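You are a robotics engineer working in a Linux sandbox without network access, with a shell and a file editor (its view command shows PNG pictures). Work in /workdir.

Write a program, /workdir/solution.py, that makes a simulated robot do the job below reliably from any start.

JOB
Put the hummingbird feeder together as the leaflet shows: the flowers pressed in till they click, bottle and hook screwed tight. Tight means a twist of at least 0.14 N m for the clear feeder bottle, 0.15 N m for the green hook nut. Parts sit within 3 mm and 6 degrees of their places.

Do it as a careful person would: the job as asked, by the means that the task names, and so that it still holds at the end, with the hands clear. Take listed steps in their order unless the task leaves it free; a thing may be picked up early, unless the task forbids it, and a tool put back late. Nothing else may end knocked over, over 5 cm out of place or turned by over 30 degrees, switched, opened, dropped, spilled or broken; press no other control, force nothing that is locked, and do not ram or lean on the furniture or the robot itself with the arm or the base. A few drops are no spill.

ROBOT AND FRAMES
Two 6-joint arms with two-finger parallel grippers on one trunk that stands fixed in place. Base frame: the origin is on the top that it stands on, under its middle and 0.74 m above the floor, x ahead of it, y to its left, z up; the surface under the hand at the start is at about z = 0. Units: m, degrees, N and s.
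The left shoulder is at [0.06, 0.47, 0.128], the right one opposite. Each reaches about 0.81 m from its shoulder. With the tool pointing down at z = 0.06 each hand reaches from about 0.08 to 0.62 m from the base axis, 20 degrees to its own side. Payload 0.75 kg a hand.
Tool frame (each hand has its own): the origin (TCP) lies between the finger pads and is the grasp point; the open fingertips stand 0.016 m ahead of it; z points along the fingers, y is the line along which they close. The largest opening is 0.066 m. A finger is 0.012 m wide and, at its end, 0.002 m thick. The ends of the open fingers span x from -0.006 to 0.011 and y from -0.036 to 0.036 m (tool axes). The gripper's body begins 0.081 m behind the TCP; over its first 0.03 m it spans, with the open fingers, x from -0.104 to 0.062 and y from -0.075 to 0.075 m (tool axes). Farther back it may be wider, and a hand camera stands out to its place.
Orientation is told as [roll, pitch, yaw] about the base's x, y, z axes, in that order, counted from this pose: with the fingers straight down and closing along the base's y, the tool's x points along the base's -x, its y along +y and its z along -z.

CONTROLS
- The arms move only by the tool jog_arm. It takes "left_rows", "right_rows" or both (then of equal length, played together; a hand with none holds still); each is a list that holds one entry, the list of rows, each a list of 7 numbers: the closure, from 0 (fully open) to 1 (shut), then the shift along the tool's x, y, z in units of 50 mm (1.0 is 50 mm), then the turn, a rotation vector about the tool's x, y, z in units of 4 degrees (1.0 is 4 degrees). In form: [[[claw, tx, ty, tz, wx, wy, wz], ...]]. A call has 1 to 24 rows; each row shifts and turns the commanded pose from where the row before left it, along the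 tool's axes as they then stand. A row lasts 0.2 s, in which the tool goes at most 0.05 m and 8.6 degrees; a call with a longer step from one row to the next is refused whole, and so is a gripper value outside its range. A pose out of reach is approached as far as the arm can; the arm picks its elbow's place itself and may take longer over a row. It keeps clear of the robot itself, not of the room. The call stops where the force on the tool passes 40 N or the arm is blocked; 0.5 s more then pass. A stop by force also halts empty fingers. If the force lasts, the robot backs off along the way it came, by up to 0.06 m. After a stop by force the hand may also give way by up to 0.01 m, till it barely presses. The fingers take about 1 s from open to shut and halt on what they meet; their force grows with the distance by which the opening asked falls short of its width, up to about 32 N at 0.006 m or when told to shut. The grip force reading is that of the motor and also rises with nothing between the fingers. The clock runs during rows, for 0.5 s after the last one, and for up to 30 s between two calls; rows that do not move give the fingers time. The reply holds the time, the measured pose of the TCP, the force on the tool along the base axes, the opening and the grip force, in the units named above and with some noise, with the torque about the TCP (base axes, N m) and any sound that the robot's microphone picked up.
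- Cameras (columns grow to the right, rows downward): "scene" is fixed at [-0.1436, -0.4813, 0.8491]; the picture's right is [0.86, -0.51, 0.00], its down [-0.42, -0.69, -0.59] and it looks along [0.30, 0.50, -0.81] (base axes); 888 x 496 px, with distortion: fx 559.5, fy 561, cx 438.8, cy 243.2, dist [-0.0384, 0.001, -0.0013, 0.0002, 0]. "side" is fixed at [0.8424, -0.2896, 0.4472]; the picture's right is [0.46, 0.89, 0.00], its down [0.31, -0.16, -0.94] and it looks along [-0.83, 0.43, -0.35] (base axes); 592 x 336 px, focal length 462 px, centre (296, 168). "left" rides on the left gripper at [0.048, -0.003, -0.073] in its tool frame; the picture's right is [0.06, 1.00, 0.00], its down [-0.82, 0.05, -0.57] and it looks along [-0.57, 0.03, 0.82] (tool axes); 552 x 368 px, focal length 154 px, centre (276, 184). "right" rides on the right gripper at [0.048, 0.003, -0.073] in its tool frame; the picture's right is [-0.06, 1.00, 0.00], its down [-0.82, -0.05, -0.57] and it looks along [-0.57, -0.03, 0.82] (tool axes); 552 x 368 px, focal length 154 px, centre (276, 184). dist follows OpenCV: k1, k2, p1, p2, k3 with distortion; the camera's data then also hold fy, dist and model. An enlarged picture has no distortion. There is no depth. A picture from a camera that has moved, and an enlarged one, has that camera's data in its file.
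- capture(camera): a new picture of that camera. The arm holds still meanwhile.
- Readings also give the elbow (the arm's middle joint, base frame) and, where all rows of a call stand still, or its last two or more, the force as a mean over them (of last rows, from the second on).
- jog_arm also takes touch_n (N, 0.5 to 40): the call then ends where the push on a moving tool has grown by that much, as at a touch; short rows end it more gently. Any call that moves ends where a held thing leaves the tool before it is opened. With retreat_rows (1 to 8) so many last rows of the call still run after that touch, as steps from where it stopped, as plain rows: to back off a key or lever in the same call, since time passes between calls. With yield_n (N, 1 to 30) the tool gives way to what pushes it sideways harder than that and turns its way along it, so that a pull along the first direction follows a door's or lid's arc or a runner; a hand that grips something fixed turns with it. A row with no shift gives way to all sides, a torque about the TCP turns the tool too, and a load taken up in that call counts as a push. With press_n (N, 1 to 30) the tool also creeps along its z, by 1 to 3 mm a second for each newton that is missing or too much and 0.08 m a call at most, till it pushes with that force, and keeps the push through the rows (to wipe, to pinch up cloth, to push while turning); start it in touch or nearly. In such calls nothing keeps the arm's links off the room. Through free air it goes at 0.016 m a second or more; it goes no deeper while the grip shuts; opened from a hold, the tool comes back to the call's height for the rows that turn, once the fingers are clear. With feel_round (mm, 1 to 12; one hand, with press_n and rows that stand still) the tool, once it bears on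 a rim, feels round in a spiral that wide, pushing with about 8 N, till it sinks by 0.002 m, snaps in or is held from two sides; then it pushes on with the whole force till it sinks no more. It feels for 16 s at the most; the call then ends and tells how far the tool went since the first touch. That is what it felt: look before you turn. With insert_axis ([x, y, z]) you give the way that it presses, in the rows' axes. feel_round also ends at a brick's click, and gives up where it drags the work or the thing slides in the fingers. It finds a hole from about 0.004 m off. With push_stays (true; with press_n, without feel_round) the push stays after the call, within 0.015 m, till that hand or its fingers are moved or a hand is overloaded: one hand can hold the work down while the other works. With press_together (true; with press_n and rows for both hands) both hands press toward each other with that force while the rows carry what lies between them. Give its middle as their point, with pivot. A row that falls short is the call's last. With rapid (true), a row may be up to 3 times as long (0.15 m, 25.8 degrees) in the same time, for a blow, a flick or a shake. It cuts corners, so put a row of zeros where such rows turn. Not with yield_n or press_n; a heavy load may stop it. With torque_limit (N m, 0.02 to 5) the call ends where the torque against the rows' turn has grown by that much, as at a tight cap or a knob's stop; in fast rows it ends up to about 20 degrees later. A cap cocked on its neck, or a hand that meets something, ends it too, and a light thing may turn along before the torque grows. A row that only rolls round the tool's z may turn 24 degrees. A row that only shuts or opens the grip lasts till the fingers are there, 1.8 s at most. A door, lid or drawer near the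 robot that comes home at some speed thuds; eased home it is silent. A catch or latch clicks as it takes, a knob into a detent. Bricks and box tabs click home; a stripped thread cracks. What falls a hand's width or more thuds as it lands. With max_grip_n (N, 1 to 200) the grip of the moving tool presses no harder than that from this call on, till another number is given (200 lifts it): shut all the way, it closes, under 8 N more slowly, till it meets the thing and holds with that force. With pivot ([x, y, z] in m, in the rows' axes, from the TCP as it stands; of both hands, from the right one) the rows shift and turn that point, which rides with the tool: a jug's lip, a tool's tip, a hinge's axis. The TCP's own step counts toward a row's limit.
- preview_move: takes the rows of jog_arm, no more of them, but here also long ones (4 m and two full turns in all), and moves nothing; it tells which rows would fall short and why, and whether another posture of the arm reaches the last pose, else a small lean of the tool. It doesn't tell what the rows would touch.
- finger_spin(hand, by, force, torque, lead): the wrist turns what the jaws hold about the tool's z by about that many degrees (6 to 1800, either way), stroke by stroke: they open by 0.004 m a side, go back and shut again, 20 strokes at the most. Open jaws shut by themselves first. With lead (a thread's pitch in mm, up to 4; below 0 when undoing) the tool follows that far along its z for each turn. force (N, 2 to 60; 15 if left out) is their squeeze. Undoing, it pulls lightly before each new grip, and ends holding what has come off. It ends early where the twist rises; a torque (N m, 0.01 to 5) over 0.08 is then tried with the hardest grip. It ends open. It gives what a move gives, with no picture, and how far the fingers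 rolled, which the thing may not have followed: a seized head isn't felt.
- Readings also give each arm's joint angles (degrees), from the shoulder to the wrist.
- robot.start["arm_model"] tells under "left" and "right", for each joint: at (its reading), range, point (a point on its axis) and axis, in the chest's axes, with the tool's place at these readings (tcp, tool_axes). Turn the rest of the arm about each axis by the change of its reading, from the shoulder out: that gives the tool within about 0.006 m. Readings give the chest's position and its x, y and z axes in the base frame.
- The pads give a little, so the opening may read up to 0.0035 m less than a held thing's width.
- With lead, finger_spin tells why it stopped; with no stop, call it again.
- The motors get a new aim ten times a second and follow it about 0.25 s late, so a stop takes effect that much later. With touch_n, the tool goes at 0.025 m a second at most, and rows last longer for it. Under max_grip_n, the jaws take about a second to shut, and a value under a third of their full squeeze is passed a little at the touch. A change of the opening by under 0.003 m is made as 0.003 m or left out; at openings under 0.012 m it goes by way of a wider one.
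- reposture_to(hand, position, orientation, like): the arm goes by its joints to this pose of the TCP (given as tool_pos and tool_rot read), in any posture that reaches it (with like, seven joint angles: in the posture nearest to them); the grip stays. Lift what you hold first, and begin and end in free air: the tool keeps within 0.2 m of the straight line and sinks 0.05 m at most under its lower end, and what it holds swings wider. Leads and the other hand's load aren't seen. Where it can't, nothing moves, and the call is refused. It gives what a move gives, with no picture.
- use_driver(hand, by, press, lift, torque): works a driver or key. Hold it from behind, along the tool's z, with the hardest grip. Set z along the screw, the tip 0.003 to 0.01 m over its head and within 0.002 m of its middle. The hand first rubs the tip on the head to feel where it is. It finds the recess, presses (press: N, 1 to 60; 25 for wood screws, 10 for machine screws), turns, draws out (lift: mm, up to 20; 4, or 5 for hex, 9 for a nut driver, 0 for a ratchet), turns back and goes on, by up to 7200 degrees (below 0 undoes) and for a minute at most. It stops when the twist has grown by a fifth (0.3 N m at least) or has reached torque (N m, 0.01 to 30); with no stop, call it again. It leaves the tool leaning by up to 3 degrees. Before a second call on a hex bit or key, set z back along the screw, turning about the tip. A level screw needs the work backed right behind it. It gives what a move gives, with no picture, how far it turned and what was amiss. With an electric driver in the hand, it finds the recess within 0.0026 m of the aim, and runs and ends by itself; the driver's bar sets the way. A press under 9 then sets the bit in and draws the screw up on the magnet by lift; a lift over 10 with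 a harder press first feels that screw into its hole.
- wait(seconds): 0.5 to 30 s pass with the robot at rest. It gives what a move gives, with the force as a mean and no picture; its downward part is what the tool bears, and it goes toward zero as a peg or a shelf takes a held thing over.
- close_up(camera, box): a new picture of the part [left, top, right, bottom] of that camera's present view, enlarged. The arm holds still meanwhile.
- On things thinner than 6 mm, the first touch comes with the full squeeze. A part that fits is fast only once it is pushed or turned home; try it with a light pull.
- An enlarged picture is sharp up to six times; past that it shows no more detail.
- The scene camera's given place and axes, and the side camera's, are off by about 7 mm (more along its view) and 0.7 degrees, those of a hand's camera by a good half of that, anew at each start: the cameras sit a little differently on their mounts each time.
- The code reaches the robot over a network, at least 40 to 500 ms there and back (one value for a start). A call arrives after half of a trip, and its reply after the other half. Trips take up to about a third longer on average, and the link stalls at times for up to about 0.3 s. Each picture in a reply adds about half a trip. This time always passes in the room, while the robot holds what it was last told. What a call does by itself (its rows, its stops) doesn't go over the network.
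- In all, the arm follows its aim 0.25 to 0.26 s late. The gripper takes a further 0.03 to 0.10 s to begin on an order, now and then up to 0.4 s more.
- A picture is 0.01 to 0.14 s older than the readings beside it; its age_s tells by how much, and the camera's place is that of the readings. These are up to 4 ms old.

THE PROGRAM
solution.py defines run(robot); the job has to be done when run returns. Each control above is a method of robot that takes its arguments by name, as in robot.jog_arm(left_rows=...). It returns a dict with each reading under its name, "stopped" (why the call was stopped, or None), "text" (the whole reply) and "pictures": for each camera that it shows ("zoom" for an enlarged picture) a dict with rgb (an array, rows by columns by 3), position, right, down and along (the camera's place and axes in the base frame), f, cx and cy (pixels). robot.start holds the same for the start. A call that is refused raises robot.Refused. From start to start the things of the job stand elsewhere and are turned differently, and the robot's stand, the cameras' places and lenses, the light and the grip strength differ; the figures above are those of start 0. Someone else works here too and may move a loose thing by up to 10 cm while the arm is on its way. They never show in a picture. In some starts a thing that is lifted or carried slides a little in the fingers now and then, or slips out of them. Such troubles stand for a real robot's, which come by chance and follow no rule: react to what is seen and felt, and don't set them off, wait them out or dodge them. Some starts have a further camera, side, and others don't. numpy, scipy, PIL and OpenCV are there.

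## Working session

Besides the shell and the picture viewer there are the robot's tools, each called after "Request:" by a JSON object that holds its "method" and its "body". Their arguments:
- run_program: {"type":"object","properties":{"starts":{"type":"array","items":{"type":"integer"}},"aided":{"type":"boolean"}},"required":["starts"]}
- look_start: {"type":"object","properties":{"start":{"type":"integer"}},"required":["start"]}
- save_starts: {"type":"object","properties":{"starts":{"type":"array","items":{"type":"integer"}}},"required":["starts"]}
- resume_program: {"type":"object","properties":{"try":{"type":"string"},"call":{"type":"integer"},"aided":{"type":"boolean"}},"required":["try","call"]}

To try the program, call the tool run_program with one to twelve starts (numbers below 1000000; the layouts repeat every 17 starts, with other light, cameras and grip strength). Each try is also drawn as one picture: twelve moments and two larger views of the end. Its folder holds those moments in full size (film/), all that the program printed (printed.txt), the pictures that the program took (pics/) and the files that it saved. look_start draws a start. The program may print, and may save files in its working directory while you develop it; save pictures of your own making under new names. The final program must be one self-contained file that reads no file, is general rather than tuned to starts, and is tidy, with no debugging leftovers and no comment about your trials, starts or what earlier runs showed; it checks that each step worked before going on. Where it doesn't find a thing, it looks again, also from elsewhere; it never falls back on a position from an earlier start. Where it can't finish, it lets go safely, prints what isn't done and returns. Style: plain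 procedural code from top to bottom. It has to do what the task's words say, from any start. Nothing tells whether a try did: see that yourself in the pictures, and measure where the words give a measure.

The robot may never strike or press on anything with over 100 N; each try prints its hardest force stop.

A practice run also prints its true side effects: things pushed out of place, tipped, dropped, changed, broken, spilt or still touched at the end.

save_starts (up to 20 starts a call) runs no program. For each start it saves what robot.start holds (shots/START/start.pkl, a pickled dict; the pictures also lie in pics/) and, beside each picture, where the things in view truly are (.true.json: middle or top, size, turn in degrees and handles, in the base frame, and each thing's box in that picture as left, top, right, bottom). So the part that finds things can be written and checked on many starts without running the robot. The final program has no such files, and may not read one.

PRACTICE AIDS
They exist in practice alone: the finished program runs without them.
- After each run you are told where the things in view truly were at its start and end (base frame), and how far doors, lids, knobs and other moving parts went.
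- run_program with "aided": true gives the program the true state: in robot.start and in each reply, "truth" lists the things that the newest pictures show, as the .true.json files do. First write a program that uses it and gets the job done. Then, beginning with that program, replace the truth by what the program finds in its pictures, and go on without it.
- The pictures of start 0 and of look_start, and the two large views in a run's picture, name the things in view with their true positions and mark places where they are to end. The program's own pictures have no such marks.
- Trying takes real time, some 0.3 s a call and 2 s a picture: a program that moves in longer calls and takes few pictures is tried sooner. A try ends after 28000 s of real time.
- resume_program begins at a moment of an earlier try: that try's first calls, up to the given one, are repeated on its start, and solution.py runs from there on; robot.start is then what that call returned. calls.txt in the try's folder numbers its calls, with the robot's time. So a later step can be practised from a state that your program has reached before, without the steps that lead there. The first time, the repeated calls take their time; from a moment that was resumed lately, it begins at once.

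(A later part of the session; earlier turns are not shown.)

```bash
cd /workdir; cat src/30_motion.py src/40_eye.py
```

```text
# ---------------------------------------------------------------- arms

JOINTS = [0, 1, 3, 4, 5, 6]
SHOULDER, ROLL = 1, 5
FRICTION_LAG = np.radians([0.12, 0.82, 0.28, 0.14, 0.16, 0.1])
STEP_SCATTER = np.radians([0.1, 0.14, 0.18, 0.08, 0.08, 0.08])
FULL_OPENING = 0.066
TIP = 0.016


class Trouble(Exception):
    """A step did not work."""


def new_arm(robot, hand):
    start = robot.start
    model = start["arm_model"][hand]
    chest = pose(start["chest position"], Rotation.from_matrix(np.array(start["chest axes"]).T).as_matrix())
    arm = {"robot": robot, "hand": hand, "grip": 0.0, "play": np.zeros(6), "held": None, "heard": "",
           "zero": np.radians(np.array(model["at"])[JOINTS]),
           "limits": np.radians(np.array(model["range"])[JOINTS]),
           "axes": unit(np.array(model["axis"])[JOINTS]) @ chest[:3, :3].T,
           "points": place(chest, np.array(model["point"])[JOINTS]),
           "tool": chest @ pose(model["tcp"], Rotation.from_matrix(np.array(model["tool_axes"]).T).as_matrix()),
           "offsets": np.zeros(6), "doubt": np.diag(np.radians([0.7, 1.0, 1.2, 2.0, 2.0, 1.5]) ** 2)}
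    arm["length"] = size(arm["points"][2] - arm["points"][1]) + size(arm["points"][4] - arm["points"][2])
    take_readings(arm, start)
    arm["given_mount"] = inverse(arm["read"]) @ camera_of(start["pictures"][hand])
    arm.update(mount=arm["given_mount"], levelled_at=arm["joints"], balance=balance_of(start["pictures"][hand]),
               wide=view_of(start["pictures"][hand], np.eye(4)))
    return arm


def chain(arm, joints):
    """The tool's pose and Jacobian at these joint angles."""
    t, axes, points = np.eye(4), [], []
    turns = Rotation.from_rotvec(arm["axes"] * (joints - arm["zero"])[:, None]).as_matrix()
    for axis, point, rotation in zip(arm["axes"], arm["points"], turns):
        axes.append(t[:3, :3] @ axis)
        points.append(place(t, point))
        t = t @ pose(point - rotation @ point, rotation)
    t = t @ arm["tool"]
    return t, np.vstack([np.cross(axes, t[:3, 3] - np.array(points)).T, np.array(axes).T])


def joints_for(arm, goal, joints):
    for _ in range(30):
        t, jacobian = chain(arm, joints)
        step = np.linalg.solve(jacobian.T @ jacobian + 1e-7 * np.eye(6), jacobian.T @ difference(t, goal))
        joints = joints + step * min(1.0, 0.4 / max(np.abs(step).max(), 1e-9))
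        if np.abs(step).max() < 1e-5:
            break
    return joints


def take_readings(arm, reply):
    hand = arm["hand"]
    rotation = Rotation.from_euler("xyz", reply[hand + "_tool_rot"], degrees=True).as_matrix() @ DOWNWARD
    arm["read"] = pose(reply[hand + "_tool_pos"], rotation)
    arm["joints"] = joints_for(arm, arm["read"], np.radians(np.array(reply[hand + "_joint angles"])[JOINTS]))
    arm["force"] = np.array(reply.get(hand + "_mean force", reply[hand + "_ft_force"]))
    arm["moment"] = np.array(reply[hand + "_moment"])
    arm["width"] = reply[hand + "_width"]


def true_pose(arm, joints=None):
    """Where the tool is, with the joints' offsets as far as they are known."""
    return chain(arm, (arm["joints"] if joints is None else joints) + arm["offsets"])[0]


def note_joints(arm, joints):
    """The joints have crept or been pushed to these angles while the motors' aim stayed."""
    most = np.maximum(np.abs(arm["play"]), FRICTION_LAG)
    arm.update(play=np.clip(arm["play"] + arm["joints"] - joints, -most, most), joints=joints)


def rows_through(poses, grip):
    rows = []
    for a, b in zip(poses, poses[1:]):
        shift, rotation = (inverse(a) @ b)[:3, 3], turn_of((inverse(a) @ b)[:3, :3])
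        count = int(max(size(shift) / 0.048, np.degrees(size(rotation)) / 8.4)) + 1
        for k in range(count):
            step = turn(-rotation * k / count) @ shift / count
            rows.append([float(x) for x in np.r_[grip, step / 0.05, np.degrees(rotation) / count / 4]])
    return rows


def jog(arm, rows, **options):
    """Play the rows. Returns the last reply."""
    for k in range(0, len(rows), 24):
        reply = arm["robot"].jog_arm(**{arm["hand"] + "_rows": [rows[k:k + 24]]}, **options)
        take_readings(arm, reply)
        arm["heard"] += reply["text"]
        if reply["stopped"]:
            break
    return reply


def still(arm, count=1):
    return [[float(arm["grip"]), 0.0, 0.0, 0.0, 0.0, 0.0, 0.0]] * count


def drive(arm, aims, rest=2, **options):
    """Lead the motors' aim through these joint angles, and note by how much the joints then trail it."""
    rows = rows_through([chain(arm, a)[0] for a in [arm["joints"] + arm["play"], *aims]], arm["grip"])
    reply = jog(arm, rows + still(arm, rest), **options)
    arm["play"] = (aims[-1] - arm["joints"]) * (not reply["stopped"])
    return reply


def follow(arm, path, **options):
    """Drive the joints along a path, each led by as much as its friction makes it lag."""
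    before, lead, aims = arm["joints"], arm["play"], []
    for previous, joints in zip([before] + path, path):
        wanted = np.where(np.abs(joints - previous) > 1e-4, np.sign(joints - previous) * FRICTION_LAG, lead)
        if not aims and len(path) > 1 and np.abs(wanted - lead).max() > 5e-3:
            aims.append(previous + wanted)
        lead = wanted
        aims.append(joints + lead)
    reply = drive(arm, aims, **options)
    asked, went = path[-1] - before, arm["joints"] - before
    slid = (np.abs(asked) > 1e-4) & (went * np.sign(asked) > np.radians(0.12)) | (np.abs(went[:ROLL]).max() > 0.05)
    most = np.maximum(np.abs(lead), FRICTION_LAG)
    arm["play"] = np.clip(np.where(slid & (not reply["stopped"]), lead, arm["play"]), -most, most)
    return reply


def sink(arm, depth, roll=0.0, **options):
    """Aim that far below the hand's place by the shoulder alone, so that it presses without straying sideways.

    The wrist may roll clockwise by so many degrees meanwhile.
    """
    jacobian = chain(arm, arm["joints"] + arm["offsets"])[1]
    first, last = arm["joints"] + arm["play"], arm["joints"] + arm["play"]
    step = -depth / jacobian[2, SHOULDER]
    last[SHOULDER] = arm["joints"][SHOULDER] + step + np.sign(step) * FRICTION_LAG[SHOULDER]
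    last[ROLL] -= np.radians(roll) * np.sign(jacobian[5, ROLL])
    count = int(max(np.degrees(abs(last - first)[SHOULDER]) / 0.3, abs(roll) / 8.0)) + 1
    reply = drive(arm, np.linspace(first, last, count + 1)[1:], **options)
    most = np.where(np.arange(6) == SHOULDER, np.inf, FRICTION_LAG)
    arm["play"] = np.clip(arm["play"], -most, most)
    return reply


def straight_path(arm, goal, step, joints=None):
    """Joint angles along the straight way to a true pose; the wrist rolls the way that its range allows."""
    joints = arm["joints"] if joints is None else joints
    here = true_pose(arm, joints)
    lean = turn_of(swing(here[:3, 2], goal[:3, 2]))
    roll = heading((goal[:3, :3].T @ turn(lean) @ here[:3, :3])[0])
    best = None
    for angle in sorted((roll, roll - 360, roll + 360), key=abs)[:2]:
        count = int(max(1, np.ceil(size(goal[:3, 3] - here[:3, 3]) / step),
                        np.ceil(np.hypot(angle, np.degrees(size(lean))) / 6.8)))
        path, at = [], joints + arm["offsets"]
        for t in np.arange(1, count + 1) / count:
            at = joints_for(arm, pose(here[:3, 3] + t * (goal[:3, 3] - here[:3, 3]),
                                      turn(lean * t) @ here[:3, :3] @ spin(angle * t)), at)
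            path.append(at - arm["offsets"])
        excess = max(0.0, abs(path[-1][5]) - arm["limits"][5, 1] + 0.03)
        if best is None or excess < best[0]:
            best = (excess, path)
        if excess == 0:
            break
    return best[1]


def move(arm, goal, step=0.03, **options):
    return follow(arm, straight_path(arm, goal, step), **options)


def trim(arm, goal, point=(0.0, 0.0, TIP), flat=0.6 * MM, tall=1.2 * MM, tilt=1.0, tries=4):
    """Bring a point of the tool to its goal with as few and as fine joints as will do."""
    for attempt in range(tries + 1):
        here, jacobian = chain(arm, arm["joints"] + arm["offsets"])
        lever = here[:3, :3] @ np.array(point)
        error = difference(here, goal)
        error[:3] = place(goal, point) - place(here, point)
        done = size(error[:2]) < flat and abs(error[2]) < tall and np.degrees(size(error[3:])) < tilt * 1.3
        if done or attempt == tries:
            return done
        jacobian[:3] += np.cross(jacobian[3:].T, lever).T
        weights = 1 / np.array([flat, flat, tall] + [np.radians(tilt)] * 3)
        slopes, error = jacobian * weights[:, None], error * weights
        best = None
        for pattern in range(1, 64):
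            used = np.array([pattern >> k & 1 for k in range(6)], bool)
            step = np.zeros(6)
            step[used] = np.linalg.lstsq(slopes[:, used], error, rcond=None)[0]
            cost = size(slopes @ step - error) ** 2 + 0.5 * ((slopes * STEP_SCATTER)[:, used] ** 2).sum()
            if best is None or cost < best[0]:
                best = (cost, step)
        count = int(np.ceil(max(np.abs(best[1]).max() / 0.03, 1)))
        follow(arm, [arm["joints"] + best[1] * (k + 1) / count for k in range(count)])


def set_opening(arm, width, **options):
    arm["grip"] = float(np.clip(1 - width / FULL_OPENING, 0, 1))
    before = arm["joints"]
    jog(arm, still(arm), **options)
    now, arm["joints"] = arm["joints"], before
    note_joints(arm, now)


# ---------------------------------------------------------------- seeing with a hand's camera

HELD_SLACK = (3 * MM, 3 * MM, 3 * MM, 4.0, 4.0, 8.0)


def finger_corners(width, side):
    """Corners of a finger's pointed end and of its broad root, in the tool's frame."""
    end = np.array([(-1.7, 0, 16), (8.5, 0, 16), (8.5, 1.4, 16), (17, 21.6, -29), (-17.5, 4, -29), (-17.5, 22, -29)])
    root = np.array([(17, 20, -28), (17, 55, -33), (17, 55, -55), (-17.5, 3, -29), (-17.5, 1, -68), (-40, 60, -50)])
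    return [(corners * MM + [0, width / 2, 0]) * [1, side, 1] for corners in (end, root)]


def look(arm, around=None):
    """A new view from the hand's camera, enlarged round these points if any are given."""
    hand = arm["hand"]
    if around is None:
        picture = arm["robot"].capture(camera=hand)["pictures"][hand]
    else:
        pixels = project(arm["wide"], place(inverse(true_pose(arm) @ arm["mount"]), around))[0]
        picture = arm["robot"].close_up(camera=hand, box=box_round(arm["wide"], pixels))["pictures"]["zoom"]
    note_joints(arm, joints_for(arm, camera_of(picture) @ inverse(arm["given_mount"]), arm["joints"]))
    view = view_of(picture, arm["mount"], arm["balance"])
    for corners in finger_corners(arm["width"], 1) + finger_corners(arm["width"], -1):
        cv2.fillConvexPoly(view["hidden"], cv2.convexHull(np.int32(np.clip(project(view, corners)[0], -5e3, 5e3))), 1.0)
    view["hidden"] = cv2.dilate(view["hidden"], np.ones((3, 3)), iterations=int(1 + view["focal"][0] / 200))
    view["camera"] = true_pose(arm) @ arm["mount"]
    return view


def box_round(wide, pixels):
    """A box of the picture's own proportions that holds these pixels, as far as the picture does."""
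    whole = np.array(wide["rgb"].shape[1::-1], float)
    low, high = np.clip(pixels.min(0), 0, whole), np.clip(pixels.max(0), 0, whole)
    half = whole / 2 * np.clip(((high - low) / whole).max(), 1 / 6, 0.95)
    middle = np.clip((low + high) / 2, half, whole - half)
    return [int(round(x)) for x in np.r_[middle - half, middle + half]]


def extent(shape, where, margin=6 * MM):
    """Points that enclose a part."""
    points = shape["edges"][::3, :3]
    return place(where, points + unit(points - points.mean(0)) * margin)


def finger_edges(width):
    rows = []
    for side in (1, -1):
        for a, b in (((-1.67, 0, 16), (8.44, 0, 16)), ((-1.67, 0, 16), (-12.2, 2.7, -14)),
                     ((8.44, 1.33, 16), (13.2, 12.6, -9))):
            a, b = [(np.array(p) * MM + [0, width / 2, 0]) * [1, side, 1] for p in (a, b)]
            rows += [np.r_[a + (b - a) * t, unit(b - a), np.array([0.003, side * (width / 2 + 0.005), 0.0])]
                     for t in np.linspace(0.12, 0.88, 14)]
    return np.split(np.array(rows), 3, axis=1)


def find_mount(arm):
    """Find where the camera sits on the hand from where it sees the open fingertips."""
    points, along, core = finger_edges(arm["width"])
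    view = look(arm, place(true_pose(arm), np.vstack([points + 0.008, points - 0.008])))
    view.update(camera=arm["given_mount"], hidden=view["hidden"] * 0)
    across = unit(np.cross(along, points - view["camera"][:3, 3]))
    across *= np.sign(((points - core) * across).sum(1, keepdims=True))
    steps = np.arange(-12, 12.1, 1.5) * MM
    shifts = np.stack(np.meshgrid(steps, steps, steps), -1).reshape(-1, 1, 3)
    light = view["root"].mean(-1)
    outer, inner = [sample(light, project(view, points + shifts + across * side * 1.3 * MM)[0]) for side in (1, -1)]
    where = pose(shifts[np.clip(outer - inner, -1, 2).mean(1).argmax(), 0])
    edges = {"points": points, "along": along, "across": across, "kind": np.zeros(len(points))}
    for reach in (2.5, 1.5, 0.8):
        where, share = pull_onto_edges(view, where, edges, reach * MM, np.eye(4), (0.01, 0.01, 0.01, 0.15, 0.15, 0.3))
    if share > 0.6:
        arm["mount"] = inverse(where) @ arm["given_mount"]
    return share > 0.6


def level(arm, shape, where, height):
    """Learn the joints' offsets from a part that stands upright at a known height. Returns its corrected pose."""
    tool, jacobian = chain(arm, arm["joints"] + arm["offsets"])
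    gone = np.abs(arm["joints"] - arm["levelled_at"])[:5].max()
    arm["doubt"] = arm["doubt"] + np.eye(6) * (np.radians(0.03) + 0.008 * gone) ** 2
    rise = jacobian[2] + np.cross(jacobian[3:].T, where[:3, 3] - tool[:3, 3])[:, 2]
    slopes = np.vstack([jacobian[3:5], rise])
    wrong = np.r_[turn_of(swing(where[:3, 2], UP))[:2], height - where[2, 3]]
    tilt_noise = np.radians(shape["level"][0] or 90.0)
    noise = np.diag([tilt_noise, tilt_noise, shape["level"][1]]) ** 2
    gain = arm["doubt"] @ slopes.T @ np.linalg.inv(slopes @ arm["doubt"] @ slopes.T + noise)
    arm.update(offsets=arm["offsets"] + gain @ wrong, doubt=arm["doubt"] - gain @ slopes @ arm["doubt"],
               levelled_at=arm["joints"])
    return true_pose(arm) @ inverse(tool) @ where


def slack_for(arm, shape, sideways):
    """How far a standing part may seem to be from where it is expected, by how well the arm is known."""
    jacobian = chain(arm, arm["joints"] + arm["offsets"])[1]
    spread = np.sqrt(np.diag(jacobian @ arm["doubt"] @ jacobian.T))
    tilt = np.degrees(spread[3:5].max()) + (1.0 if shape["level"][0] else 0.3)
    return sideways, sideways, spread[2] + 3 * MM, tilt, tilt, 20.0


def held_parts(arm):
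    return [(arm["held"][0], true_pose(arm) @ arm["held"][1])] if arm["held"] else []
```

```bash
cd /workdir; cat src/50_plan.py src/60_find.py src/70_steps.py
```

```text
# ---------------------------------------------------------------- keeping clear

PAD = np.array([3.4 * MM, 0.0, TIP])
TRUNK = [(0, 0, 0, 0.06, 0.05), (0, 0, 0, 0.11, 0.035)] + [
    (-0.305 * (z - 0.07), 0, z - 0.02, z + 0.02, 0.028) for z in np.arange(0.12, 0.6, 0.04)]
BULK = {"dish": [(0, 26, 58), (0, 40, 18)], "ring": [(0, 14, 59), (0, 7, 82)], "flower": [(0, 17, 14)],
        "bottle": [(0, 134, 26), (0, 160, 5)], "roof": [(0, 10, 61), (0, 20, 40), (0, 34, 11)],
        "nut": [(0, 19, 13), (0, 52, 13)]}


def hand_balls(width):
    """Balls that cover the hand, in the tool's frame: middle, radius and the room that each should have."""
    half = width / MM / 2
    finger = [(0.5, half + 1, 15, 1.5, 2), (6.5, half + 1, 15, 1.5, 2), (2, half + 3, 4, 6, 3), (1, half + 7, -10, 11, 5),
              (0, half + 12, -28, 16, 8), (0, half + 22, -52, 21, 10)]
    rail = [(x, y, -97, 17, 14) for x in (-14, 14) for y in (20, 59)]
    body = [(50, 0, -76, 17, 14), (42, 0, -105, 20, 14), (-55, 0, -125, 30, 16), (-78, 0, -125, 32, 16),
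            (0, 0, -140, 38, 16), (0, 0, -200, 48, 16)]
    half_hand = np.array(finger + rail, float)
    return np.vstack([half_hand, half_hand * [1, -1, 1, 1, 1], body]) * MM


def fitted_parts(cell, dish):
    return [(shape, dish @ seat) for shape, seat in cell["fitted"]]


def obstacles(cell, but=()):
    """What stands about, as upright cylinders: x, y, foot, top and radius."""
    rows = list(TRUNK)
    for arm in cell["arms"].values():
        x, y, _ = arm["points"][1]
        rows += [(x, y, 0, 0.03, 0.1), (x, y, 0, 0.17, 0.06)]
    standing = [(SHAPES[name], where) for name, where in cell["at"].items()]
    for shape, where in standing + (fitted_parts(cell, cell["at"]["dish"]) if "dish" in cell["at"] else []):
        if shape["name"] not in but:
            x, y, z = where[:3, 3]
            rows += [(x, y, z + low * MM, z + high * MM, radius * MM) for low, high, radius in BULK[shape["name"]]]
    return np.array(rows, float)


def crowding(balls, tool, cylinders):
    """By how far the worst placed ball lacks its room."""
    middles = place(tool, balls[:, :3])
    sideways = np.linalg.norm(middles[:, None, :2] - cylinders[:, :2], axis=-1) - cylinders[:, 4]
    lengthways = np.maximum(cylinders[:, 2] - middles[:, 2:], middles[:, 2:] - cylinders[:, 3])
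    gap = np.hypot(np.maximum(sideways, 0), np.maximum(lengthways, 0)) + np.minimum(np.maximum(sideways, lengthways), 0)
    gap = np.minimum(gap.min(1), np.where(balls[:, 3] > 0.01, middles[:, 2], 1.0))
    return float(max(0.0, (balls[:, 3] + balls[:, 4] - gap).max()))


def posture(arm, goal):
    """Joint angles for a true pose of the tool, and how hard the pose is on the arm (0 for easy)."""
    wrist = place(goal, (0, 0, -0.2)) - arm["points"][1]
    joints = np.radians([0.0, 10.0, 90.0, 0.0, 80.0, 0.0])
    joints[0] = np.radians(wrap(heading(wrist) - heading(chain(arm, joints)[0][:3, 3] - arm["points"][1]))) * arm["axes"][0, 2]
    tool, jacobian = chain(arm, joints)
    roll = heading((tool[:3, :3].T @ swing(goal[:3, 2], tool[:3, 2]) @ goal[:3, :3])[:, 0])
    joints[5] = np.radians(roll) * np.dot(jacobian[3:, 5], tool[:3, 2])
    joints = joints_for(arm, goal, joints) - arm["offsets"]
    joints[5] = wrap(joints[5], 2 * np.pi)
    room = np.degrees(np.minimum(joints - arm["limits"][:, 0], arm["limits"][:, 1] - joints))
    strain = np.maximum([8, 8, 8, 8, 8, 12] - room, 0).sum() + 0.15 * max(0.0, 45 - np.degrees(joints[2]))
    return joints, strain + 500 * max(0.0, size(wrist) - arm["length"] + 0.004)


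def easiest(arm, choices, width, cylinders, rise=0.0):
    """Of (cost, tool pose) choices, the index of the one with most room that the arm reaches well, also that much higher."""
    balls = hand_balls(width)
    costs = [cost + crowding(balls, tool, cylinders) / MM for cost, tool in choices]
    best = (np.inf, 0)
    for k in np.argsort(costs):
        if costs[k] >= best[0]:
            break
        joints, strain = posture(arm, choices[k][1])
        if rise:
            strain = max(strain, posture(arm, shifted(choices[k][1], UP * rise))[1])
        best = min(best, (costs[k] + strain + 0.3 * abs(joints[5] - arm["joints"][5]), k))
    return best[1]


def within_reach(arm, goal):
    """The pose, lowered till the arm reaches it."""
    wrist = place(goal, (0, 0, -0.2)) - arm["points"][1]
    highest = np.sqrt(max((arm["length"] - 0.005) ** 2 - size(wrist[:2]) ** 2, 0.0))
    return shifted(goal, UP * min(0.0, highest - wrist[2]))


def travel(cell, arm, goal, floor):
    """Go up, across and down to a pose in free air, with the hand and its load at least floor above the top."""
    balls, cylinders, here = hand_balls(arm["width"]), obstacles(cell), true_pose(arm)
    if arm["held"]:
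        load = place(arm["held"][1], arm["held"][0]["edges"][::7, :3])
        balls = np.vstack([balls, np.c_[load, np.zeros(len(load)), np.full(len(load), 0.012)]])
    best = None
    for detour, rise in [(d, r) for d in (0.0, 0.07, 0.14) for r in (0.0, 0.03, 0.06, 0.1, 0.14, 0.18)]:
        ends = [shifted(t, UP * max(0.0, floor + rise - (place(t, balls[:, :3])[:, 2] - balls[:, 3]).min()))
                for t in (here, goal)]
        ends = [t if t[2, 3] > low[2, 3] else low for t, low in zip([within_reach(arm, t) for t in ends], (here, goal))]
        between = pose((ends[0][:3, 3] + ends[1][:3, 3]) / 2 + [detour, 0, 0], ends[0][:3, :3])
        legs, joints = [], arm["joints"]
        for stop, step in zip([ends[0]] + [within_reach(arm, between)] * (detour > 0) + [ends[1], goal],
                              [0.02] + [0.035] * (1 + (detour > 0)) + [0.02]):
            if size(difference(true_pose(arm, joints), stop)) > 2 * MM:
                legs += straight_path(arm, stop, step, joints)
                joints = legs[-1]
        worst = max([crowding(balls + [0, 0, 0, 0, 0.008], true_pose(arm, q), cylinders) for q in legs], default=0.0)
        worst -= max(crowding(balls + [0, 0, 0, 0, 0.008], t, cylinders) for t in (here, goal))
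        if best is None or worst < best[0] - MM:
            best = (worst, legs)
        if worst < MM:
            break
    if best[1] and follow(arm, best[1])["stopped"] and size(true_pose(arm)[:3, 3] - goal[:3, 3]) > 0.02:
        raise Trouble(f"the {arm['hand']} arm was stopped on its way")


def tilted(yaw, lean):
    """The tool's orientation at a yaw, its body leaning by so many degrees toward the side of its camera."""
    return spin(yaw) @ DOWNWARD @ turn([0.0, -np.radians(lean), 0.0])


def park(cell, arm):
    side = np.sign(arm["points"][1, 1])
    travel(cell, arm, pose((0.2, 0.36 * side, 0.28), tilted(-20 * side, 0)), 0.2)

# ---------------------------------------------------------------- finding, taking and lining up parts

GOOD_FIT = {"dish": 0.5, "ring": 0.45, "flower": 0.5, "bottle": 0.4, "roof": 0.55, "nut": 0.5}
SWEEP = [(0.2, 0.0), (0.15, -0.2), (0.15, 0.2), (0.3, -0.1), (0.3, 0.1)]


def nearest_arm(cell, point):
    return min(cell["arms"].values(), key=lambda arm: size(arm["points"][1, :2] - point[:2]))


def taken(cell, shape, point):
    """Whether this place belongs to another part of the same colour, or to the robot."""
    others = {"roof": [("dish", 0.08)], "flower": [("dish", 0.062)], "nut": [("ring", 0.09), ("dish", 0.09)],
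              "dish": [("roof", 0.05)]}.get(shape["name"], [])
    return size(point[:2]) < 0.06 or any(size(cell["at"][name][:2, 3] - point[:2]) < radius
                                         for name, radius in others if name in cell["at"])


def sightings(cell, shape, pictures):
    """Places where the fixed cameras' pictures seem to show a part, the likeliest first."""
    found = []
    for picture in pictures:
        view = view_of(picture, camera_of(picture), balance_of(picture))
        for score, point in likely_places(shape, view, (0.15, 0.0), 0.42, shape["rest"], 8 if shape is FLOWER else 4):
            if score > 0.35 and not taken(cell, shape, point):
                share = fit_afresh(shape, pose(point), view, (0.02, 0.02, 0.01, 1, 1, 20))[1]
                found.append((score + share, point))
    return [point for merit, point in sorted(found, key=lambda entry: -entry[0])]


def fixed_pictures(cell):
    return [cell["robot"].capture(camera=name)["pictures"][name]
            for name in ("scene", "side") if name in cell["robot"].start["pictures"]]


def spot(arm, shape, where, view, afresh=False):
    """Fit a standing part in a view. Returns its pose, or None if it is not there."""
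    others = held_parts(arm)
    found, share = fit_near(shape, where, view, slack_for(arm, shape, 0.01), others)
    if afresh or share < GOOD_FIT[shape["name"]] + 0.2:
        again = fit_afresh(shape, upright(where), view, slack_for(arm, shape, 0.02), others)
        if again[1] > share + 0.02:
            found, share = again
    if share < GOOD_FIT[shape["name"]] or abs(found[2, 3] - shape["rest"]) > 0.03:
        return None
    return level(arm, shape, found, shape["rest"])


def measure(arm, shape, where, afresh=False):
    """Fit a standing part in a new close view."""
    return spot(arm, shape, where, look(arm, extent(shape, where, 14 * MM if afresh else 8 * MM)), afresh)


def look_from_above(cell, arm, shape, point):
    """Search round a place with the hand's camera. Returns the part's pose or None."""
    middle = np.r_[point[:2], shape["rest"] + shape["solids"][:, 3].max()]
    distance = 0.07 if middle[2] > 0.1 else 0.16
    choices = [(0.1 * lean, pose(middle, tilted(yaw, lean)) @ pose((-0.01, 0, -distance)))
               for yaw in range(0, 360, 30) for lean in (0, 20, 40)]
    choices = [(cost + 20 * max(0.0, place(tool, (-0.1, 0, -0.12))[0] - 0.3), tool) for cost, tool in choices]
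    travel(cell, arm, choices[easiest(arm, choices, arm["width"], obstacles(cell))][1], cell["floor"])
    places = likely_places(shape, look(arm), point, 0.135, shape["rest"], 8 if shape is FLOWER else 3)
    places = [(score - size(at[:2] - point[:2]), at) for score, at in places if score > 0.3 and not taken(cell, shape, at)]
    for _, at in sorted(places, key=lambda entry: -entry[0])[:3]:
        where = measure(arm, shape, pose(at), afresh=True)
        if where is not None:
            return where
    return None


def find(cell, arm, shape):
    """Find a standing part: where it was last seen, then where the fixed cameras show it, then all over the top."""
    name = shape["name"]
    for stage in range(3):
        if stage == 0:
            points = [cell["at"][name][:3, 3]] if name in cell["at"] else []
        elif stage == 1:
            park(cell, arm)
            points = sightings(cell, shape, fixed_pictures(cell))[:3]
        else:
            points = [np.array(point) for point in SWEEP]
        for point in points:
            if size(point[:2] - arm["points"][1, :2]) < 0.66:
                where = look_from_above(cell, arm, shape, point)
                if where is not None:
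                    cell["at"][name] = where
                    return where
    raise Trouble(f"the {name} was not found")


def follow_part(cell, arm, shape):
    """Measure a standing part again."""
    where = measure(arm, shape, cell["at"][shape["name"]])
    if where is None:
        raise Trouble(f"the {shape['name']} is no longer where it stood")
    cell["at"][shape["name"]] = where
    return where


def measure_held(arm, view, slack=HELD_SLACK):
    """Fit the held part in a view. Returns whether it is there."""
    shape, hold = arm["held"]
    tool = view["camera"] @ inverse(arm["mount"])
    where, share = fit(shape, tool @ hold, view, (3, 1.5, 1), slack)
    if share < GOOD_FIT[shape["name"]] + 0.15:
        wide = (0.01, 0.01, 0.01, 10.0, 10.0, 15.0)
        again = fit(shape, tool @ hold, view, (12, 6, 3), wide, by_colour=True)[0]
        where, share = max((where, share), fit(shape, again, view, (3, 1.5, 1), wide), key=lambda entry: entry[1])
    if share >= GOOD_FIT[shape["name"]]:
        arm["held"] = (shape, inverse(tool) @ where)
    return share >= GOOD_FIT[shape["name"]]


def take(cell, arm, shape, hold, opening, width, squeeze, above):
    """Grip a standing part with the tool at hold in the part's frame, and lift it; above is the height that clears it."""
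    name = shape["name"]
    set_opening(arm, opening)
    travel(cell, arm, shifted(upright(cell["at"][name]) @ hold, UP * (above + 0.025)), cell["floor"])
    for height in (above + 0.004, 0.004, 0.0, 0.0):
        where = follow_part(cell, arm, shape)
        goal = shifted(upright(where) @ hold, UP * height)
        off = place(goal, PAD) - place(true_pose(arm), PAD)
        if height == 0.0 and size(off) < 1.0 * MM:
            break
        if size(off) > 3 * MM:
            move(arm, goal, step=0.012)
        trim(arm, goal, PAD, tries=1 if height else 3)
    set_opening(arm, 0.0, max_grip_n=squeeze)
    jog(arm, still(arm, 2))
    if abs(arm["width"] - width) > 4 * MM:
        set_opening(arm, opening)
        move(arm, shifted(true_pose(arm), UP * (above + 0.02)), step=0.012)
        raise Trouble(f"the fingers did not close on the {name}")
    arm["held"] = (shape, inverse(true_pose(arm)) @ upright(cell["at"][name]))
    move(arm, shifted(true_pose(arm), UP * 0.025), step=0.006)
    if not measure_held(arm, look(arm, extent(*held_parts(arm)[0]))):
        raise Trouble(f"the {name} did not come up with the hand")
    return cell["at"].pop(name)


def check_both(cell, arm, seat, point):
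    """Fit the held part and the feeder in one view. Returns how far the part's leading point is from its seat."""
    view = look(arm, np.vstack([extent(cell["feeder"], cell["at"]["dish"]), extent(*held_parts(arm)[0])]))
    if not measure_held(arm, view):
        raise Trouble(f"the {arm['held'][0]['name']} is no longer in the hand")
    dish = spot(arm, cell["feeder"], cell["at"]["dish"], view)
    if dish is None:
        raise Trouble("the dish is no longer where it stood")
    cell["at"]["dish"] = dish
    return place(held_parts(arm)[0][1], point) - place(dish @ seat, point)


def aim_over(cell, arm, seat, height, point, tolerance, tries):
    """Bring the held part that high over its seat (in the dish's frame); point is the part's leading point."""
    goal = shifted(cell["at"]["dish"] @ seat, UP * height) @ inverse(arm["held"][1])
    lead = place(arm["held"][1], point)
    if size(place(goal, lead) - place(true_pose(arm), lead)) > 4 * MM:
        move(arm, goal, step=0.012)
    trim(arm, goal, lead, flat=tolerance, tall=1.4 * MM, tries=tries)


def line_up(cell, arm, seat, heights, point, tolerance):
    """Bring the held part over its seat, lower and lower, till it is seen to be in line."""
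    for height in heights + heights[-1:] * 3:
        aim_over(cell, arm, seat, height, point, tolerance * 0.7, 1 if height > heights[-1] else 4)
        off = check_both(cell, arm, seat, point)
        if height == heights[-1] and size(off[:2]) < tolerance:
            break
    return off


def enter(cell, arm, seat, mouth, tolerance):
    """Let the held part down into its opening, whose mouth is that high over the seat; lift and try again if it misses."""
    for _ in range(6):
        off = line_up(cell, arm, seat, [mouth + 3 * MM], (0, 0, 0), tolerance)
        sink(arm, off[2] - mouth + 3.5 * MM)
        off = check_both(cell, arm, seat, (0, 0, 0))
        if off[2] < mouth - 1.6 * MM:
            return off
        sink(arm, -5 * MM)
    raise Trouble(f"the {arm['held'][0]['name']} did not go in")


def carry_over(cell, arm, seats, opening, rise):
    """Carry the held part to the easiest of these (cost, seat) choices, and stop that far above it. Returns the seat."""
    dish = upright(cell["at"]["dish"])
    choices = [(cost, dish @ seat @ inverse(arm["held"][1])) for cost, seat in seats]
    k = easiest(arm, choices, opening, obstacles(cell), rise)
    travel(cell, arm, within_reach(arm, shifted(choices[k][1], UP * rise)), cell["floor"])
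    return seats[k][1]


def let_go(arm, opening, rise):
    set_opening(arm, opening, max_grip_n=200)
    arm["held"] = None
    move(arm, within_reach(arm, shifted(true_pose(arm), UP * rise)), step=0.012)


def add_to_feeder(cell, shape, seat):
    cell["fitted"].append((shape, seat))
    cell["feeder"] = joined(cell["feeder"], shape, seat)

# ---------------------------------------------------------------- the leaflet's steps

def put_ring(cell):
    arm = nearest_arm(cell, cell["at"]["ring"][:3, 3])
    dish = upright(find(cell, arm, DISH))
    ring = upright(find(cell, arm, RING))
    holds = [pose(bearing(a) * 0.079 + UP * 1.0 * MM, tilted(a + side, 0)) @ pose(-PAD)
             for a in range(15, 360, 30) for side in (90, -90)]
    quarters = [pose(UP * 6 * MM, spin(90 * k)) for k in range(4)]
    hold = holds[easiest(arm, [(0.0, ring @ hold) for hold in holds], 0.016, obstacles(cell, ("ring",)), 0.05)]
    take(cell, arm, RING, hold, 0.016, 0.006, 200, 0.016)
    seat = carry_over(cell, arm, [(0.0, seat) for seat in quarters], 0.014, 0.06)
    check_both(cell, arm, seat, (0, 0, 0))
    off = line_up(cell, arm, seat, [0.04, 0.024, 0.010, 0.003], (0, 0, 0), 1.0 * MM)
    sink(arm, off[2] + 0.5 * MM)
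    check_both(cell, arm, seat, (0, 0, 0))
    let_go(arm, 0.014, 0.06)
    add_to_feeder(cell, RING, seat)
    park(cell, arm)


def put_flower(cell, arm, socket):
    flower = upright(find(cell, arm, FLOWER))
    holds = [(0.12 * abs(lean), pose(UP * (9.8 + 5 * np.sin(np.radians(abs(lean)))) * MM, tilted(a, lean)) @ pose(-PAD))
             for a in range(18, 360, 36) for lean in (0, 10, -10, 20, -20)]
    hold = holds[easiest(arm, [(cost, flower @ hold) for cost, hold in holds], 0.04, obstacles(cell, ("flower",)), 0.03)][1]
    cell["at"]["flower"] = take(cell, arm, FLOWER, hold, 0.04, 0.026, 200, 0.009)
    seats = [(0.0, pose(socket - UP * 8 * MM, spin(a))) for a in range(0, 360, 15)]
    seat = carry_over(cell, arm, seats, 0.036, 0.04)
    check_both(cell, arm, seat, (0, 0, 0))
    aim_over(cell, arm, seat, 0.022, (0, 0, 0), MM, 1)
    check_both(cell, arm, seat, (0, 0, 0))
    arm["heard"] = ""
    off = enter(cell, arm, seat, 8 * MM, 0.7 * MM)
    for push in np.arange(3, 12, 1.0) * MM:
        if "snap" in arm["heard"] or arm["force"][2] > 33:
            break
        sink(arm, push)
        check_both(cell, arm, seat, (0, 0, 0))
    check_both(cell, arm, seat, (0, 0, 0))
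    seat = pose(seat[:3, 3], spin(yaw_of(inverse(cell["at"]["dish"]) @ held_parts(arm)[0][1])))
    sink(arm, 0.1 * MM)
    let_go(arm, 0.036, 0.04)
    add_to_feeder(cell, FLOWER, seat)


def put_bottle(cell, arm):
    pass


def set_up(robot):
    cell = {"robot": robot, "arms": {hand: new_arm(robot, hand) for hand in HANDS}, "at": {}, "fitted": [], "feeder": DISH,
            "floor": 0.19}
    for arm in sorted(cell["arms"].values(), key=lambda arm: -arm["read"][1, 3] * np.sign(arm["points"][1, 1])):
        move(arm, within_reach(arm, shifted(true_pose(arm), UP * max(0.0, 0.29 - arm["read"][2, 3]))), rest=0)
        park(cell, arm)
        find_mount(arm)
        arm["balance"] = balance_of(robot.capture(camera=arm["hand"])["pictures"][arm["hand"]])
    pictures = fixed_pictures(cell)
    for shape in (DISH, RING, ROOF, FLOWER, NUT, BOTTLE):
        points = sightings(cell, shape, pictures)
        if points:
            cell["at"][shape["name"]] = pose(points[0])
    return cell


def assemble(cell):
    if not cell["fitted"]:
        put_ring(cell)
    arm = nearest_arm(cell, cell["at"]["flower"][:3, 3])
    if len(cell["fitted"]) == 1:
        find(cell, arm, cell["feeder"])
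        cell["at"]["bottle"] = cell["at"].get("bottle", cell["at"]["flower"])
        find(cell, arm, BOTTLE)
    cell["floor"] = 0.075
    for socket in SOCKETS[len(cell["fitted"]) - 1:]:
        put_flower(cell, arm, socket)
    put_bottle(cell, arm)


def run(robot):
    assemble(set_up(robot))
```

```bash
cd /workdir; cat tools/debug.py tools/resume.sh tools/lg.sh tools/show.py tools/dev.py tools/dims.py tools/ed.py tools/build.sh; cat /tmp/x4.py; cat /tmp/cb.py; ls runs
```

```text
# ======== DEV WRAPPER (not part of the final program)
import pickle as _pk, traceback as _tb, re as _re, sys as _sys
np.set_printoptions(precision=1, suppress=True, linewidth=200)
_S = {'n': 0, 'call': 0, 'views': [], 'fits': [], 'truth': {}, 'log': [], 't': 0.0}
def _say(*a):
    _S['log'].append(f"[{_S['call']} {_S['t']:.0f}s] " + ' '.join(str(x) for x in a))
class _Robot:
    def __init__(s, r): s._r = r; s.start = r.start; s.Refused = r.Refused
    def __getattr__(s, k):
        f = getattr(s._r, k)
        def g(**kw):
            r = f(**kw); _S['call'] += 1; _S['t'] = r.get('clock', _S['t'])
            if r.get('truth'): _S['truth'] = r['truth']
            opts = {a: b for a, b in kw.items() if not a.endswith('_rows') and a not in ('camera', 'box', 'insert_axis')}
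            txt = r.get('text', '')
            extra = [l for l in txt.split('\n') if not _re.match(r'\s*(clock|left|right|chest)[ _:]', l) and l.strip()]
            if k not in ('capture', 'close_up') and (set(opts) - {'max_grip_n'} or r.get('stopped') or 'sound' in txt.lower() or 'heard' in txt.lower()):
                h = kw.get('hand') or ('left' if 'left_rows' in kw else 'right')
                _say('  CALL', k, opts, 'stopped:', r.get('stopped'), 'F', r.get(h + '_ft_force'), 'M', r.get(h + '_moment'), 'w', r.get(h + '_width'), '|', ' / '.join(extra)[:400])
            _S['last'] = r
            return r
        return g
_look, _fit, _level, _check, _trim, _find_mount, _run = look, fit, level, check_both, trim, find_mount, run
def look(arm, around=None):
    v = _look(arm, around); _S['n'] += 1; v['n'] = _S['n']
    _S['views'].append(dict(n=_S['n'], call=_S['call'], hand=arm['hand'], pic=_S['last']['pictures'].get('zoom') or _S['last']['pictures'][arm['hand']], camera=v['camera'], balance=arm['balance'],
        hidden=np.packbits(v['hidden'] > .5), mount=arm['mount'], width=arm['width'], truth=_S['last'].get('truth'), fits=[], by=_sys._getframe(1).f_code.co_name))
    return v
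def fit(shape, where, view, reaches, slack, others=(), prior=None, by_colour=False):
    w, sh = _fit(shape, where, view, reaches, slack, others, prior, by_colour)
    if 'n' in view and not by_colour and reaches[-1] <= 1:
        _S['views'][view['n'] - 1]['fits'].append((shape['name'], where, w, sh, [(s['name'], t) for s, t in others], slack, {k: v for k, v in shape.items() if k != 'guide'} if shape['name'] == 'dish' else None))
        d = difference(where if prior is None else prior, w)
        _say(f"v{view['n']} fit {shape['name']} {sh:.2f} moved", d[:3] * 1e3, np.degrees(d[3:]), 'at', w[:3, 3] * 1e3, f'tilt {angle_between(w[:3,2],UP):.1f}')
    return w, sh
def check_both(cell, arm, seat, point):
    off = _check(cell, arm, seat, point); _say('   OFF', off * 1e3, f"rel tilt {angle_between(held_parts(arm)[0][1][:3,2], cell['at']['dish'][:3,2]):.1f}", 'offsets', np.degrees(arm['offsets'])); return off
def trim(arm, goal, point=(0.0, 0.0, TIP), **k):
    c = _S['call']; e0 = place(goal, point) - place(true_pose(arm), point); ok = _trim(arm, goal, point, **k)
    _say('   trim', ok, _S['call'] - c, e0 * 1e3, '->', (place(goal, point) - place(true_pose(arm), point)) * 1e3); return ok
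def find_mount(arm):
    ok = _find_mount(arm); _say('mount', arm['hand'], ok, difference(arm['given_mount'], arm['mount'])[:3] * 1e3); return ok
def _freeze(cell):
    c = {k: v for k, v in cell.items() if k not in ('robot', 'arms', 'feeder', 'fitted')}
    c['fitted'] = [(s['name'], t) for s, t in cell['fitted']]
    c['arms'] = {h: {k: ((v[0]['name'], v[1]) if k == 'held' and v else v) for k, v in a.items() if k != 'robot'} for h, a in cell['arms'].items()}
    c['side'] = 'side' in cell['robot'].start['pictures']
    _pk.dump(c, open(f"ck_{_S['call']}.pkl", 'wb'))
def _thaw(robot, path):
    c = _pk.load(open(path, 'rb')); c['robot'] = robot; f, c['fitted'], c['feeder'] = c['fitted'], [], DISH
    robot.start = {**robot.start, 'pictures': {k: None for k in ('scene', 'side')[:1 + c['side']]}}
    for n, t in f: add_to_feeder(c, SHAPES[n], t)
    for a in c['arms'].values():
        a['robot'] = robot
        if a['held']: a['held'] = (SHAPES[a['held'][0]], a['held'][1])
    return c
def _named(name):
    f = globals()[name]
    def g(*a, **k):
        _say('==', name, *[x['name'] if 'name' in x else x.get('hand', '') for x in a if isinstance(x, dict)])
        if name.startswith('put_'): _freeze(a[0])
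        try: return f(*a, **k)
        except Trouble as e: _say('!! TROUBLE in', name, e); raise
    globals()[name] = g
_follow = follow; _S['follow'] = []
def follow(arm, path, **o):
    q, p = arm['joints'], arm['play']; _S['aims'] = None; r = _follow(arm, path, **o)
    _S['follow'].append(dict(call=_S['call'], t=_S['t'], by=_sys._getframe(1).f_code.co_name, hand=arm['hand'], q=q, play=p, asked=path[-1] - q, cmd=_S['aims'][-1] - q - p, went=arm['joints'] - q, J=chain(arm, q)[1])); return r
_drive = drive
def drive(arm, aims, rest=2, **o):
    _S['aims'] = aims; return _drive(arm, aims, rest, **o)
_sink = sink
def sink(arm, depth, roll=0.0, **o):
    p = place(true_pose(arm), PAD); q = arm['joints']; r = _sink(arm, depth, roll, **o)
    _say(f'   sink {depth*1e3:.1f} roll {roll:.0f}/{np.degrees(arm["joints"]-q)[5]:.0f} went', (place(true_pose(arm), PAD) - p) * 1e3, 'F', arm['force'], f"Mz {arm['moment'][2]:.2f} play {np.degrees(arm['play'][1]):.2f} w {arm['width']*1e3:.1f}"); return r
for _n in list(globals()):
    if _n.startswith('put_') or _n in ('find', 'take', 'carry_over', 'let_go', 'look_from_above'): _named(_n)
def run(robot):
    try:
        if '_RESUME' in globals():
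            _S['call'] = int(_re.findall(r'ck_(\d+)', _RESUME)[0]); assemble(_thaw(_Robot(robot), _RESUME))
        else: _run(_Robot(robot))
    except Exception: _say(_tb.format_exc()); print(_tb.format_exc()[-600:])
    finally:
        open('log.txt', 'w').write('\n'.join(_S['log']) + '\n'); _pk.dump(_S['views'], open('views.pkl', 'wb')); _pk.dump(_S['follow'], open('follow.pkl', 'wb'))
        print('calls', _S['call'], 'views', _S['n'], 'clock', _S['t'])
        for l in _S['log']:
            if '!!' in l: print(l[:150])
#!/bin/bash
# usage: tools/resume.sh rundir call [extra]   -> builds a dev solution that resumes from that checkpoint
echo "_RESUME = '/workdir/runs/$1/ck_$2.pkl'" > /tmp/_res.py; shift 2; /workdir/tools/build.sh "$@" /workdir/tools/debug.py /tmp/_res.py
#!/bin/bash
# usage: lg.sh rundir from-pattern [grep pattern]
sed -n "/$2/,\$p" /workdir/runs/$1/log.txt | grep -E "${3:-== put|OFF|CALL|trim|!!|sink}" | sed -e 's/ offsets.*//' -e 's/CALL jog_arm//' -e 's/  */ /g' -e 's/; the commanded pose is now the measured one//' | cut -c1-${W:-160}
# usage: show.py rundir cols view numbers...   -> pics/a.png with fit overlays
exec(open('/workdir/tools/dev.py').read())
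V=pickle.load(open(sys.argv[1]+'/views.pkl','rb')); ims=[]
for n in sys.argv[3:]:
    e=V[int(n.rstrip('r'))-1]; v=view_of(e['pic'],e['camera'],e['balance']); v['hidden']=np.unpackbits(e['hidden']).reshape(v['hidden'].shape).astype(np.float32)
    img=cv2.resize(e['pic']['rgb'],None,fx=1.5,fy=1.5,interpolation=cv2.INTER_CUBIC); best={}
    for f in e['fits']:
        if f[0] not in best or f[3]>best[f[0]][3]: best[f[0]]=f
    if not n.endswith('r'):
        for f in best.values(): draw((len(f)>6 and f[6]) or SHAPES[f[0]],f[2],v,img,others=[(SHAPES[a],b) for a,b in f[4]])
    cv2.putText(img,f"v{n} c{e['call']} "+' '.join(f'{f[0]} {f[3]:.2f}' for f in best.values()),(5,22),0,.7,(255,255,0),2); ims.append(img)
c=int(sys.argv[2]); sheet(ims,'/workdir/pics/a.png',c,min(828,1800//c))
import pickle,json,glob,sys,os
for _f in sorted(glob.glob('/workdir/src/[0-9]*.py')): exec(compile(open(_f).read(),_f,'exec'))
np.set_printoptions(precision=2,suppress=True,linewidth=200)
def draw(shape,where,view,img=None,col=(255,255,255),others=(),k=1.5):
    if img is None: img=cv2.resize(np.clip(view['rgb'],0,255).astype(np.uint8),None,fx=k,fy=k,interpolation=cv2.INTER_CUBIC)
    e=outline(shape,where,view,others); px=project(view,place(where,e['points']))[0]
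    for q,sd,kd in zip(px,e['side'],e['kind']): cv2.circle(img,(int((q[0]+.5)*k),int((q[1]+.5)*k)),1,(0,255,255) if sd else (0,0,255) if kd else col,-1)
    return img
def sheet(ims,path,cols=3,w=600):
    ims=[cv2.resize(i,(w,int(w*2/3))) if abs(i.shape[1]/i.shape[0]-1.5)<.02 else np.vstack([cv2.resize(i,(w,int(w*i.shape[0]/i.shape[1]))),np.zeros((int(w*2/3)-int(w*i.shape[0]/i.shape[1]),w,3),np.uint8)]) for i in ims]
    while len(ims)%cols: ims.append(ims[0]*0)
    cv2.imwrite(path,np.vstack([np.hstack(ims[i:i+cols]) for i in range(0,len(ims),cols)])[...,::-1])
SH={'dish':DISH,'ring':RING,'flower':FLOWER,'bottle':BOTTLE,'roof':ROOF,'nut':NUT}
def kind_of(name):
    for k in ('dish','ring','flower','bottle','roof','nut'):
        if k in name and 'board' not in name and 'leaflet' not in name: return k
def truth_of(s):
    T=[]
    for f in sorted(glob.glob(f'/workdir/shots/{s}/pics/*.true.json')):
        j=json.load(open(f))
        for t in (j if isinstance(j,list) else j.get('things',j)):
            if not any(t['name']==u['name'] and size(np.array(t['centre'])-u['centre'])<.005 for u in T): T.append(t)
    return T
# calibrate(make, params, free, items=[dict(view, where, slack, prior, others)])
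exec(open('/workdir/tools/dev.py').read())
from scipy.spatial import cKDTree
def all_points(shape, where, view):
    eye = place(inverse(where), view["camera"][:3, 3]); middle, along, offset, kind = np.split(shape["edges"], [3, 6, 7], axis=1)
    return middle + offset * unit(np.cross(along, middle - eye))
def calibrate(make, p, free, items, rounds=10, reach0=1.5):
    p = dict(p); n = len(free)
    for it in range(rounds):
        m = make(p); H = np.zeros((n, n)); g = np.zeros(n); reach = reach0 if it < rounds // 2 else 0.8
        for e in items:
            v, sl = e['view'], e['slack']
            w, sh = fit(m, e['where'], v, [reach], sl, e.get('others', ()), prior=e['prior']); e['where'] = w; e['share'] = sh
            E = outline(m, w, v, e.get('others', ()))
            if len(E['points']) < 20: continue
            idx = cKDTree(all_points(m, w, v)).query(E['points'])[1]
            px, nr, sc = edge_lines(v, w, E); gap, cl = nearest_edges(v, E, px, nr, reach * MM * sc)
            Jp = np.stack([((project(v, place(nudge(w, d * 1e-5), E['points']))[0] - px) * nr).sum(1) for d in np.eye(6)], 1) / 1e-5
            Jm = np.array([((project(v, place(w, all_points(make({**p, k: p[k] + .01}), w, v)[idx]))[0] - px) * nr).sum(1) / .01 for k in free]).T
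            sp = np.maximum(.35 * reach * MM * sc, .7); W = .1 * cl / (1 + (gap / sp) ** 2) ** 2 / sp ** 2
            st = 1 / np.r_[sl[:3], np.radians(sl[3:])] ** 2
            A = Jp.T @ (Jp * W[:, None]) + np.diag(st); B = Jp.T @ (Jm * W[:, None])
            H += Jm.T @ (Jm * W[:, None]) - B.T @ np.linalg.solve(A, B); g += Jm.T @ (gap * W) - B.T @ np.linalg.solve(A, Jp.T @ (gap * W) + st * difference(w, e['prior']))
        d = np.linalg.solve(H + np.eye(n) * .5, g)
        for k, x in zip(free, d): p[k] += 1.2 * x
    print({k: round(float(x), 2) for k, x in p.items()}); print('sd', np.sqrt(np.diag(np.linalg.inv(H + np.eye(n) * 1e-3))))
    return p
def stored_view(e):
    v = view_of(e['pic'], e['camera'], e['balance'])
    if 'hidden' in e: v['hidden'] = np.unpackbits(e['hidden']).reshape(v['hidden'].shape).astype(np.float32)
    else: v['hidden'] = cv2.dilate(cv2.morphologyEx(colour(v, 'dark'), cv2.MORPH_OPEN, np.ones((15, 15))), np.ones((7, 7)))
    return v
def sub(path, a, b, count=1):
    path = '/workdir/' + path; s = open(path).read(); assert a in s, (path, a[:60]); open(path, 'w').write(s.replace(a, b, count))
def between(path, a, b, new):
    path = '/workdir/' + path; s = open(path).read(); i = s.index(a); j = s.index(b, i + 1) if b else len(s); open(path, 'w').write(s[:i] + new + s[j:])
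#!/bin/bash
# usage: tools/build.sh [extra files...]  (src/*.py + extras -> solution.py)
cd /workdir; cat src/[0-9]*.py "$@" > solution.py; python3 -m py_compile solution.py && echo built $(wc -l < solution.py)

def put_bottle(cell, arm):
    bottle = upright(find(cell, arm, BOTTLE))
    for yaw, lean, d in ((30, 0, .05), (120, 20, .07)):
        g = pose(bottle[:3, 3] + UP * .16, tilted(yaw, lean)) @ pose((0.0, 0, -d))
        if posture(arm, g)[1] < 5:
            travel(cell, arm, g, 0.19); follow_part(cell, arm, BOTTLE)
    holds = [pose(UP * 0.108, tilted(a, 0)) for a in range(0, 360, 15)]
    hold = holds[easiest(arm, [(0.0, bottle @ hold) for hold in holds], 0.066, obstacles(cell, ("bottle",)), 0.07)]
    take(cell, arm, BOTTLE, hold, 0.066, 0.052, 20, 0.07)
    seat = carry_over(cell, arm, [(0.0, pose(UP * 0.027, spin(a))) for a in range(0, 360, 15)], 0.066, 0.04)
    check_both(cell, arm, seat, (0, 0, 0))
    aim_over(cell, arm, seat, 0.025, (0, 0, 0), MM, 1)
    check_both(cell, arm, seat, (0, 0, 0))
    off = line_up(cell, arm, seat, [0.016], (0, 0, 0), 0.7 * MM)
    for d in (6, 4, 5, 6):
        sink(arm, d * MM); check_both(cell, arm, seat, (0, 0, 0))
    for stroke in range(4):
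        for k in range(12):
            J = chain(arm, arm["joints"])[1]
            if (arm["joints"][5] * -np.sign(J[5, 5])) > np.radians(125): break
            r = sink(arm, 7 * MM, 45, torque_limit=0.2)
            if k % 2: check_both(cell, arm, seat, (0, 0, 0))
            if r["stopped"]: break
        check_both(cell, arm, seat, (0, 0, 0))
        sink(arm, 0.1 * MM)
        set_opening(arm, 0.066)
        if r["stopped"]: break
        q = arm["joints"].copy(); q[5] = np.radians(160) * np.sign(J[5, 5])
        follow(arm, list(np.linspace(arm["joints"], q, 42)[1:]))
        set_opening(arm, 0.0, max_grip_n=20)
        check_both(cell, arm, seat, (0, 0, 0))
    let_go(arm, 0.066, 0.08)
    add_to_feeder(cell, BOTTLE, seat)
    follow_part(cell, arm, cell["feeder"])
    put_roof(cell)
def put_roof(cell): pass
exec(open('/workdir/tools/dims.py').read())
def make(p):
    edges = (rim(p['R'], p['zs'], 80) + rim(p['rt'], p['zt'], 60) + rim(p['R'], p['zb'], 50) + rim(p['rp'], 160, 20)
             + rod((0, 0, 35), (0, 0, 122), p['R'], 25) + rod((0, 0, 142), (0, 0, 158), p['rs'], 10) + rim(p['rn'], p['zn'], 40, kind=SEEN_THROUGH))
    for z in (p['l1'], p['l2'], p['l3']): edges += rim(p['rl'], z, 90, kind=RED_LINE)
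    solids = [(0, 0, p['zb'], p['zs'], p['R'], -1), (0, 0, 22, p['zt'], p['rt'], -1), (0, 0, 0, 30, 14, -1), (0, 0, 0, 160, p['rs'], -1)]
    return {**BOTTLE, **shape_of('bottle', edges, solids, BOTTLE['marks'])}
P = dict(R=26, zs=125, rt=22, zt=131, zb=32.5, rp=3.1, rs=3.95, l1=52.5, l2=82.5, l3=112.5, rl=26.2, rn=11, zn=3)
V = pickle.load(open('runs/012_start0/views.pkl', 'rb')); items = []
for n in (2, 3, 4, 5, 6, 7, 8, 9, 12, 16, 20):
    e = V[n - 1]; w = shifted(max((f for f in e['fits'] if f[0] == 'bottle'), key=lambda f: f[3])[2], UP * .0025)
    items.append(dict(view=stored_view(e), where=w, prior=w, slack=(.01, .01, .005, 1, 1, 5), n=n))
p = calibrate(make, P, [k for k in P if k != 'R'], items, 12, 2.5)
for e in items: print(e['n'], round(e['share'], 2), e['where'][:3, 3] * 1e3, np.degrees(e['where'][:2, 2]))
sheet([draw(make(p), e['where'], e['view']) for e in items if e['n'] in (3, 4, 8, 12)], 'pics/a.png', 2, 828)
import glob; print([ (t['name'],t.get('size'),t.get('foot_top_z')) for t in truth_of(0) if 'leaf' not in t['name']])
002_start1
003_start1
004_start1
005_start0
005_start7
005_start9
006_start0
007_start14
007_start2
008_start0
009_start0
010_start0
011_start0
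012_start0
```

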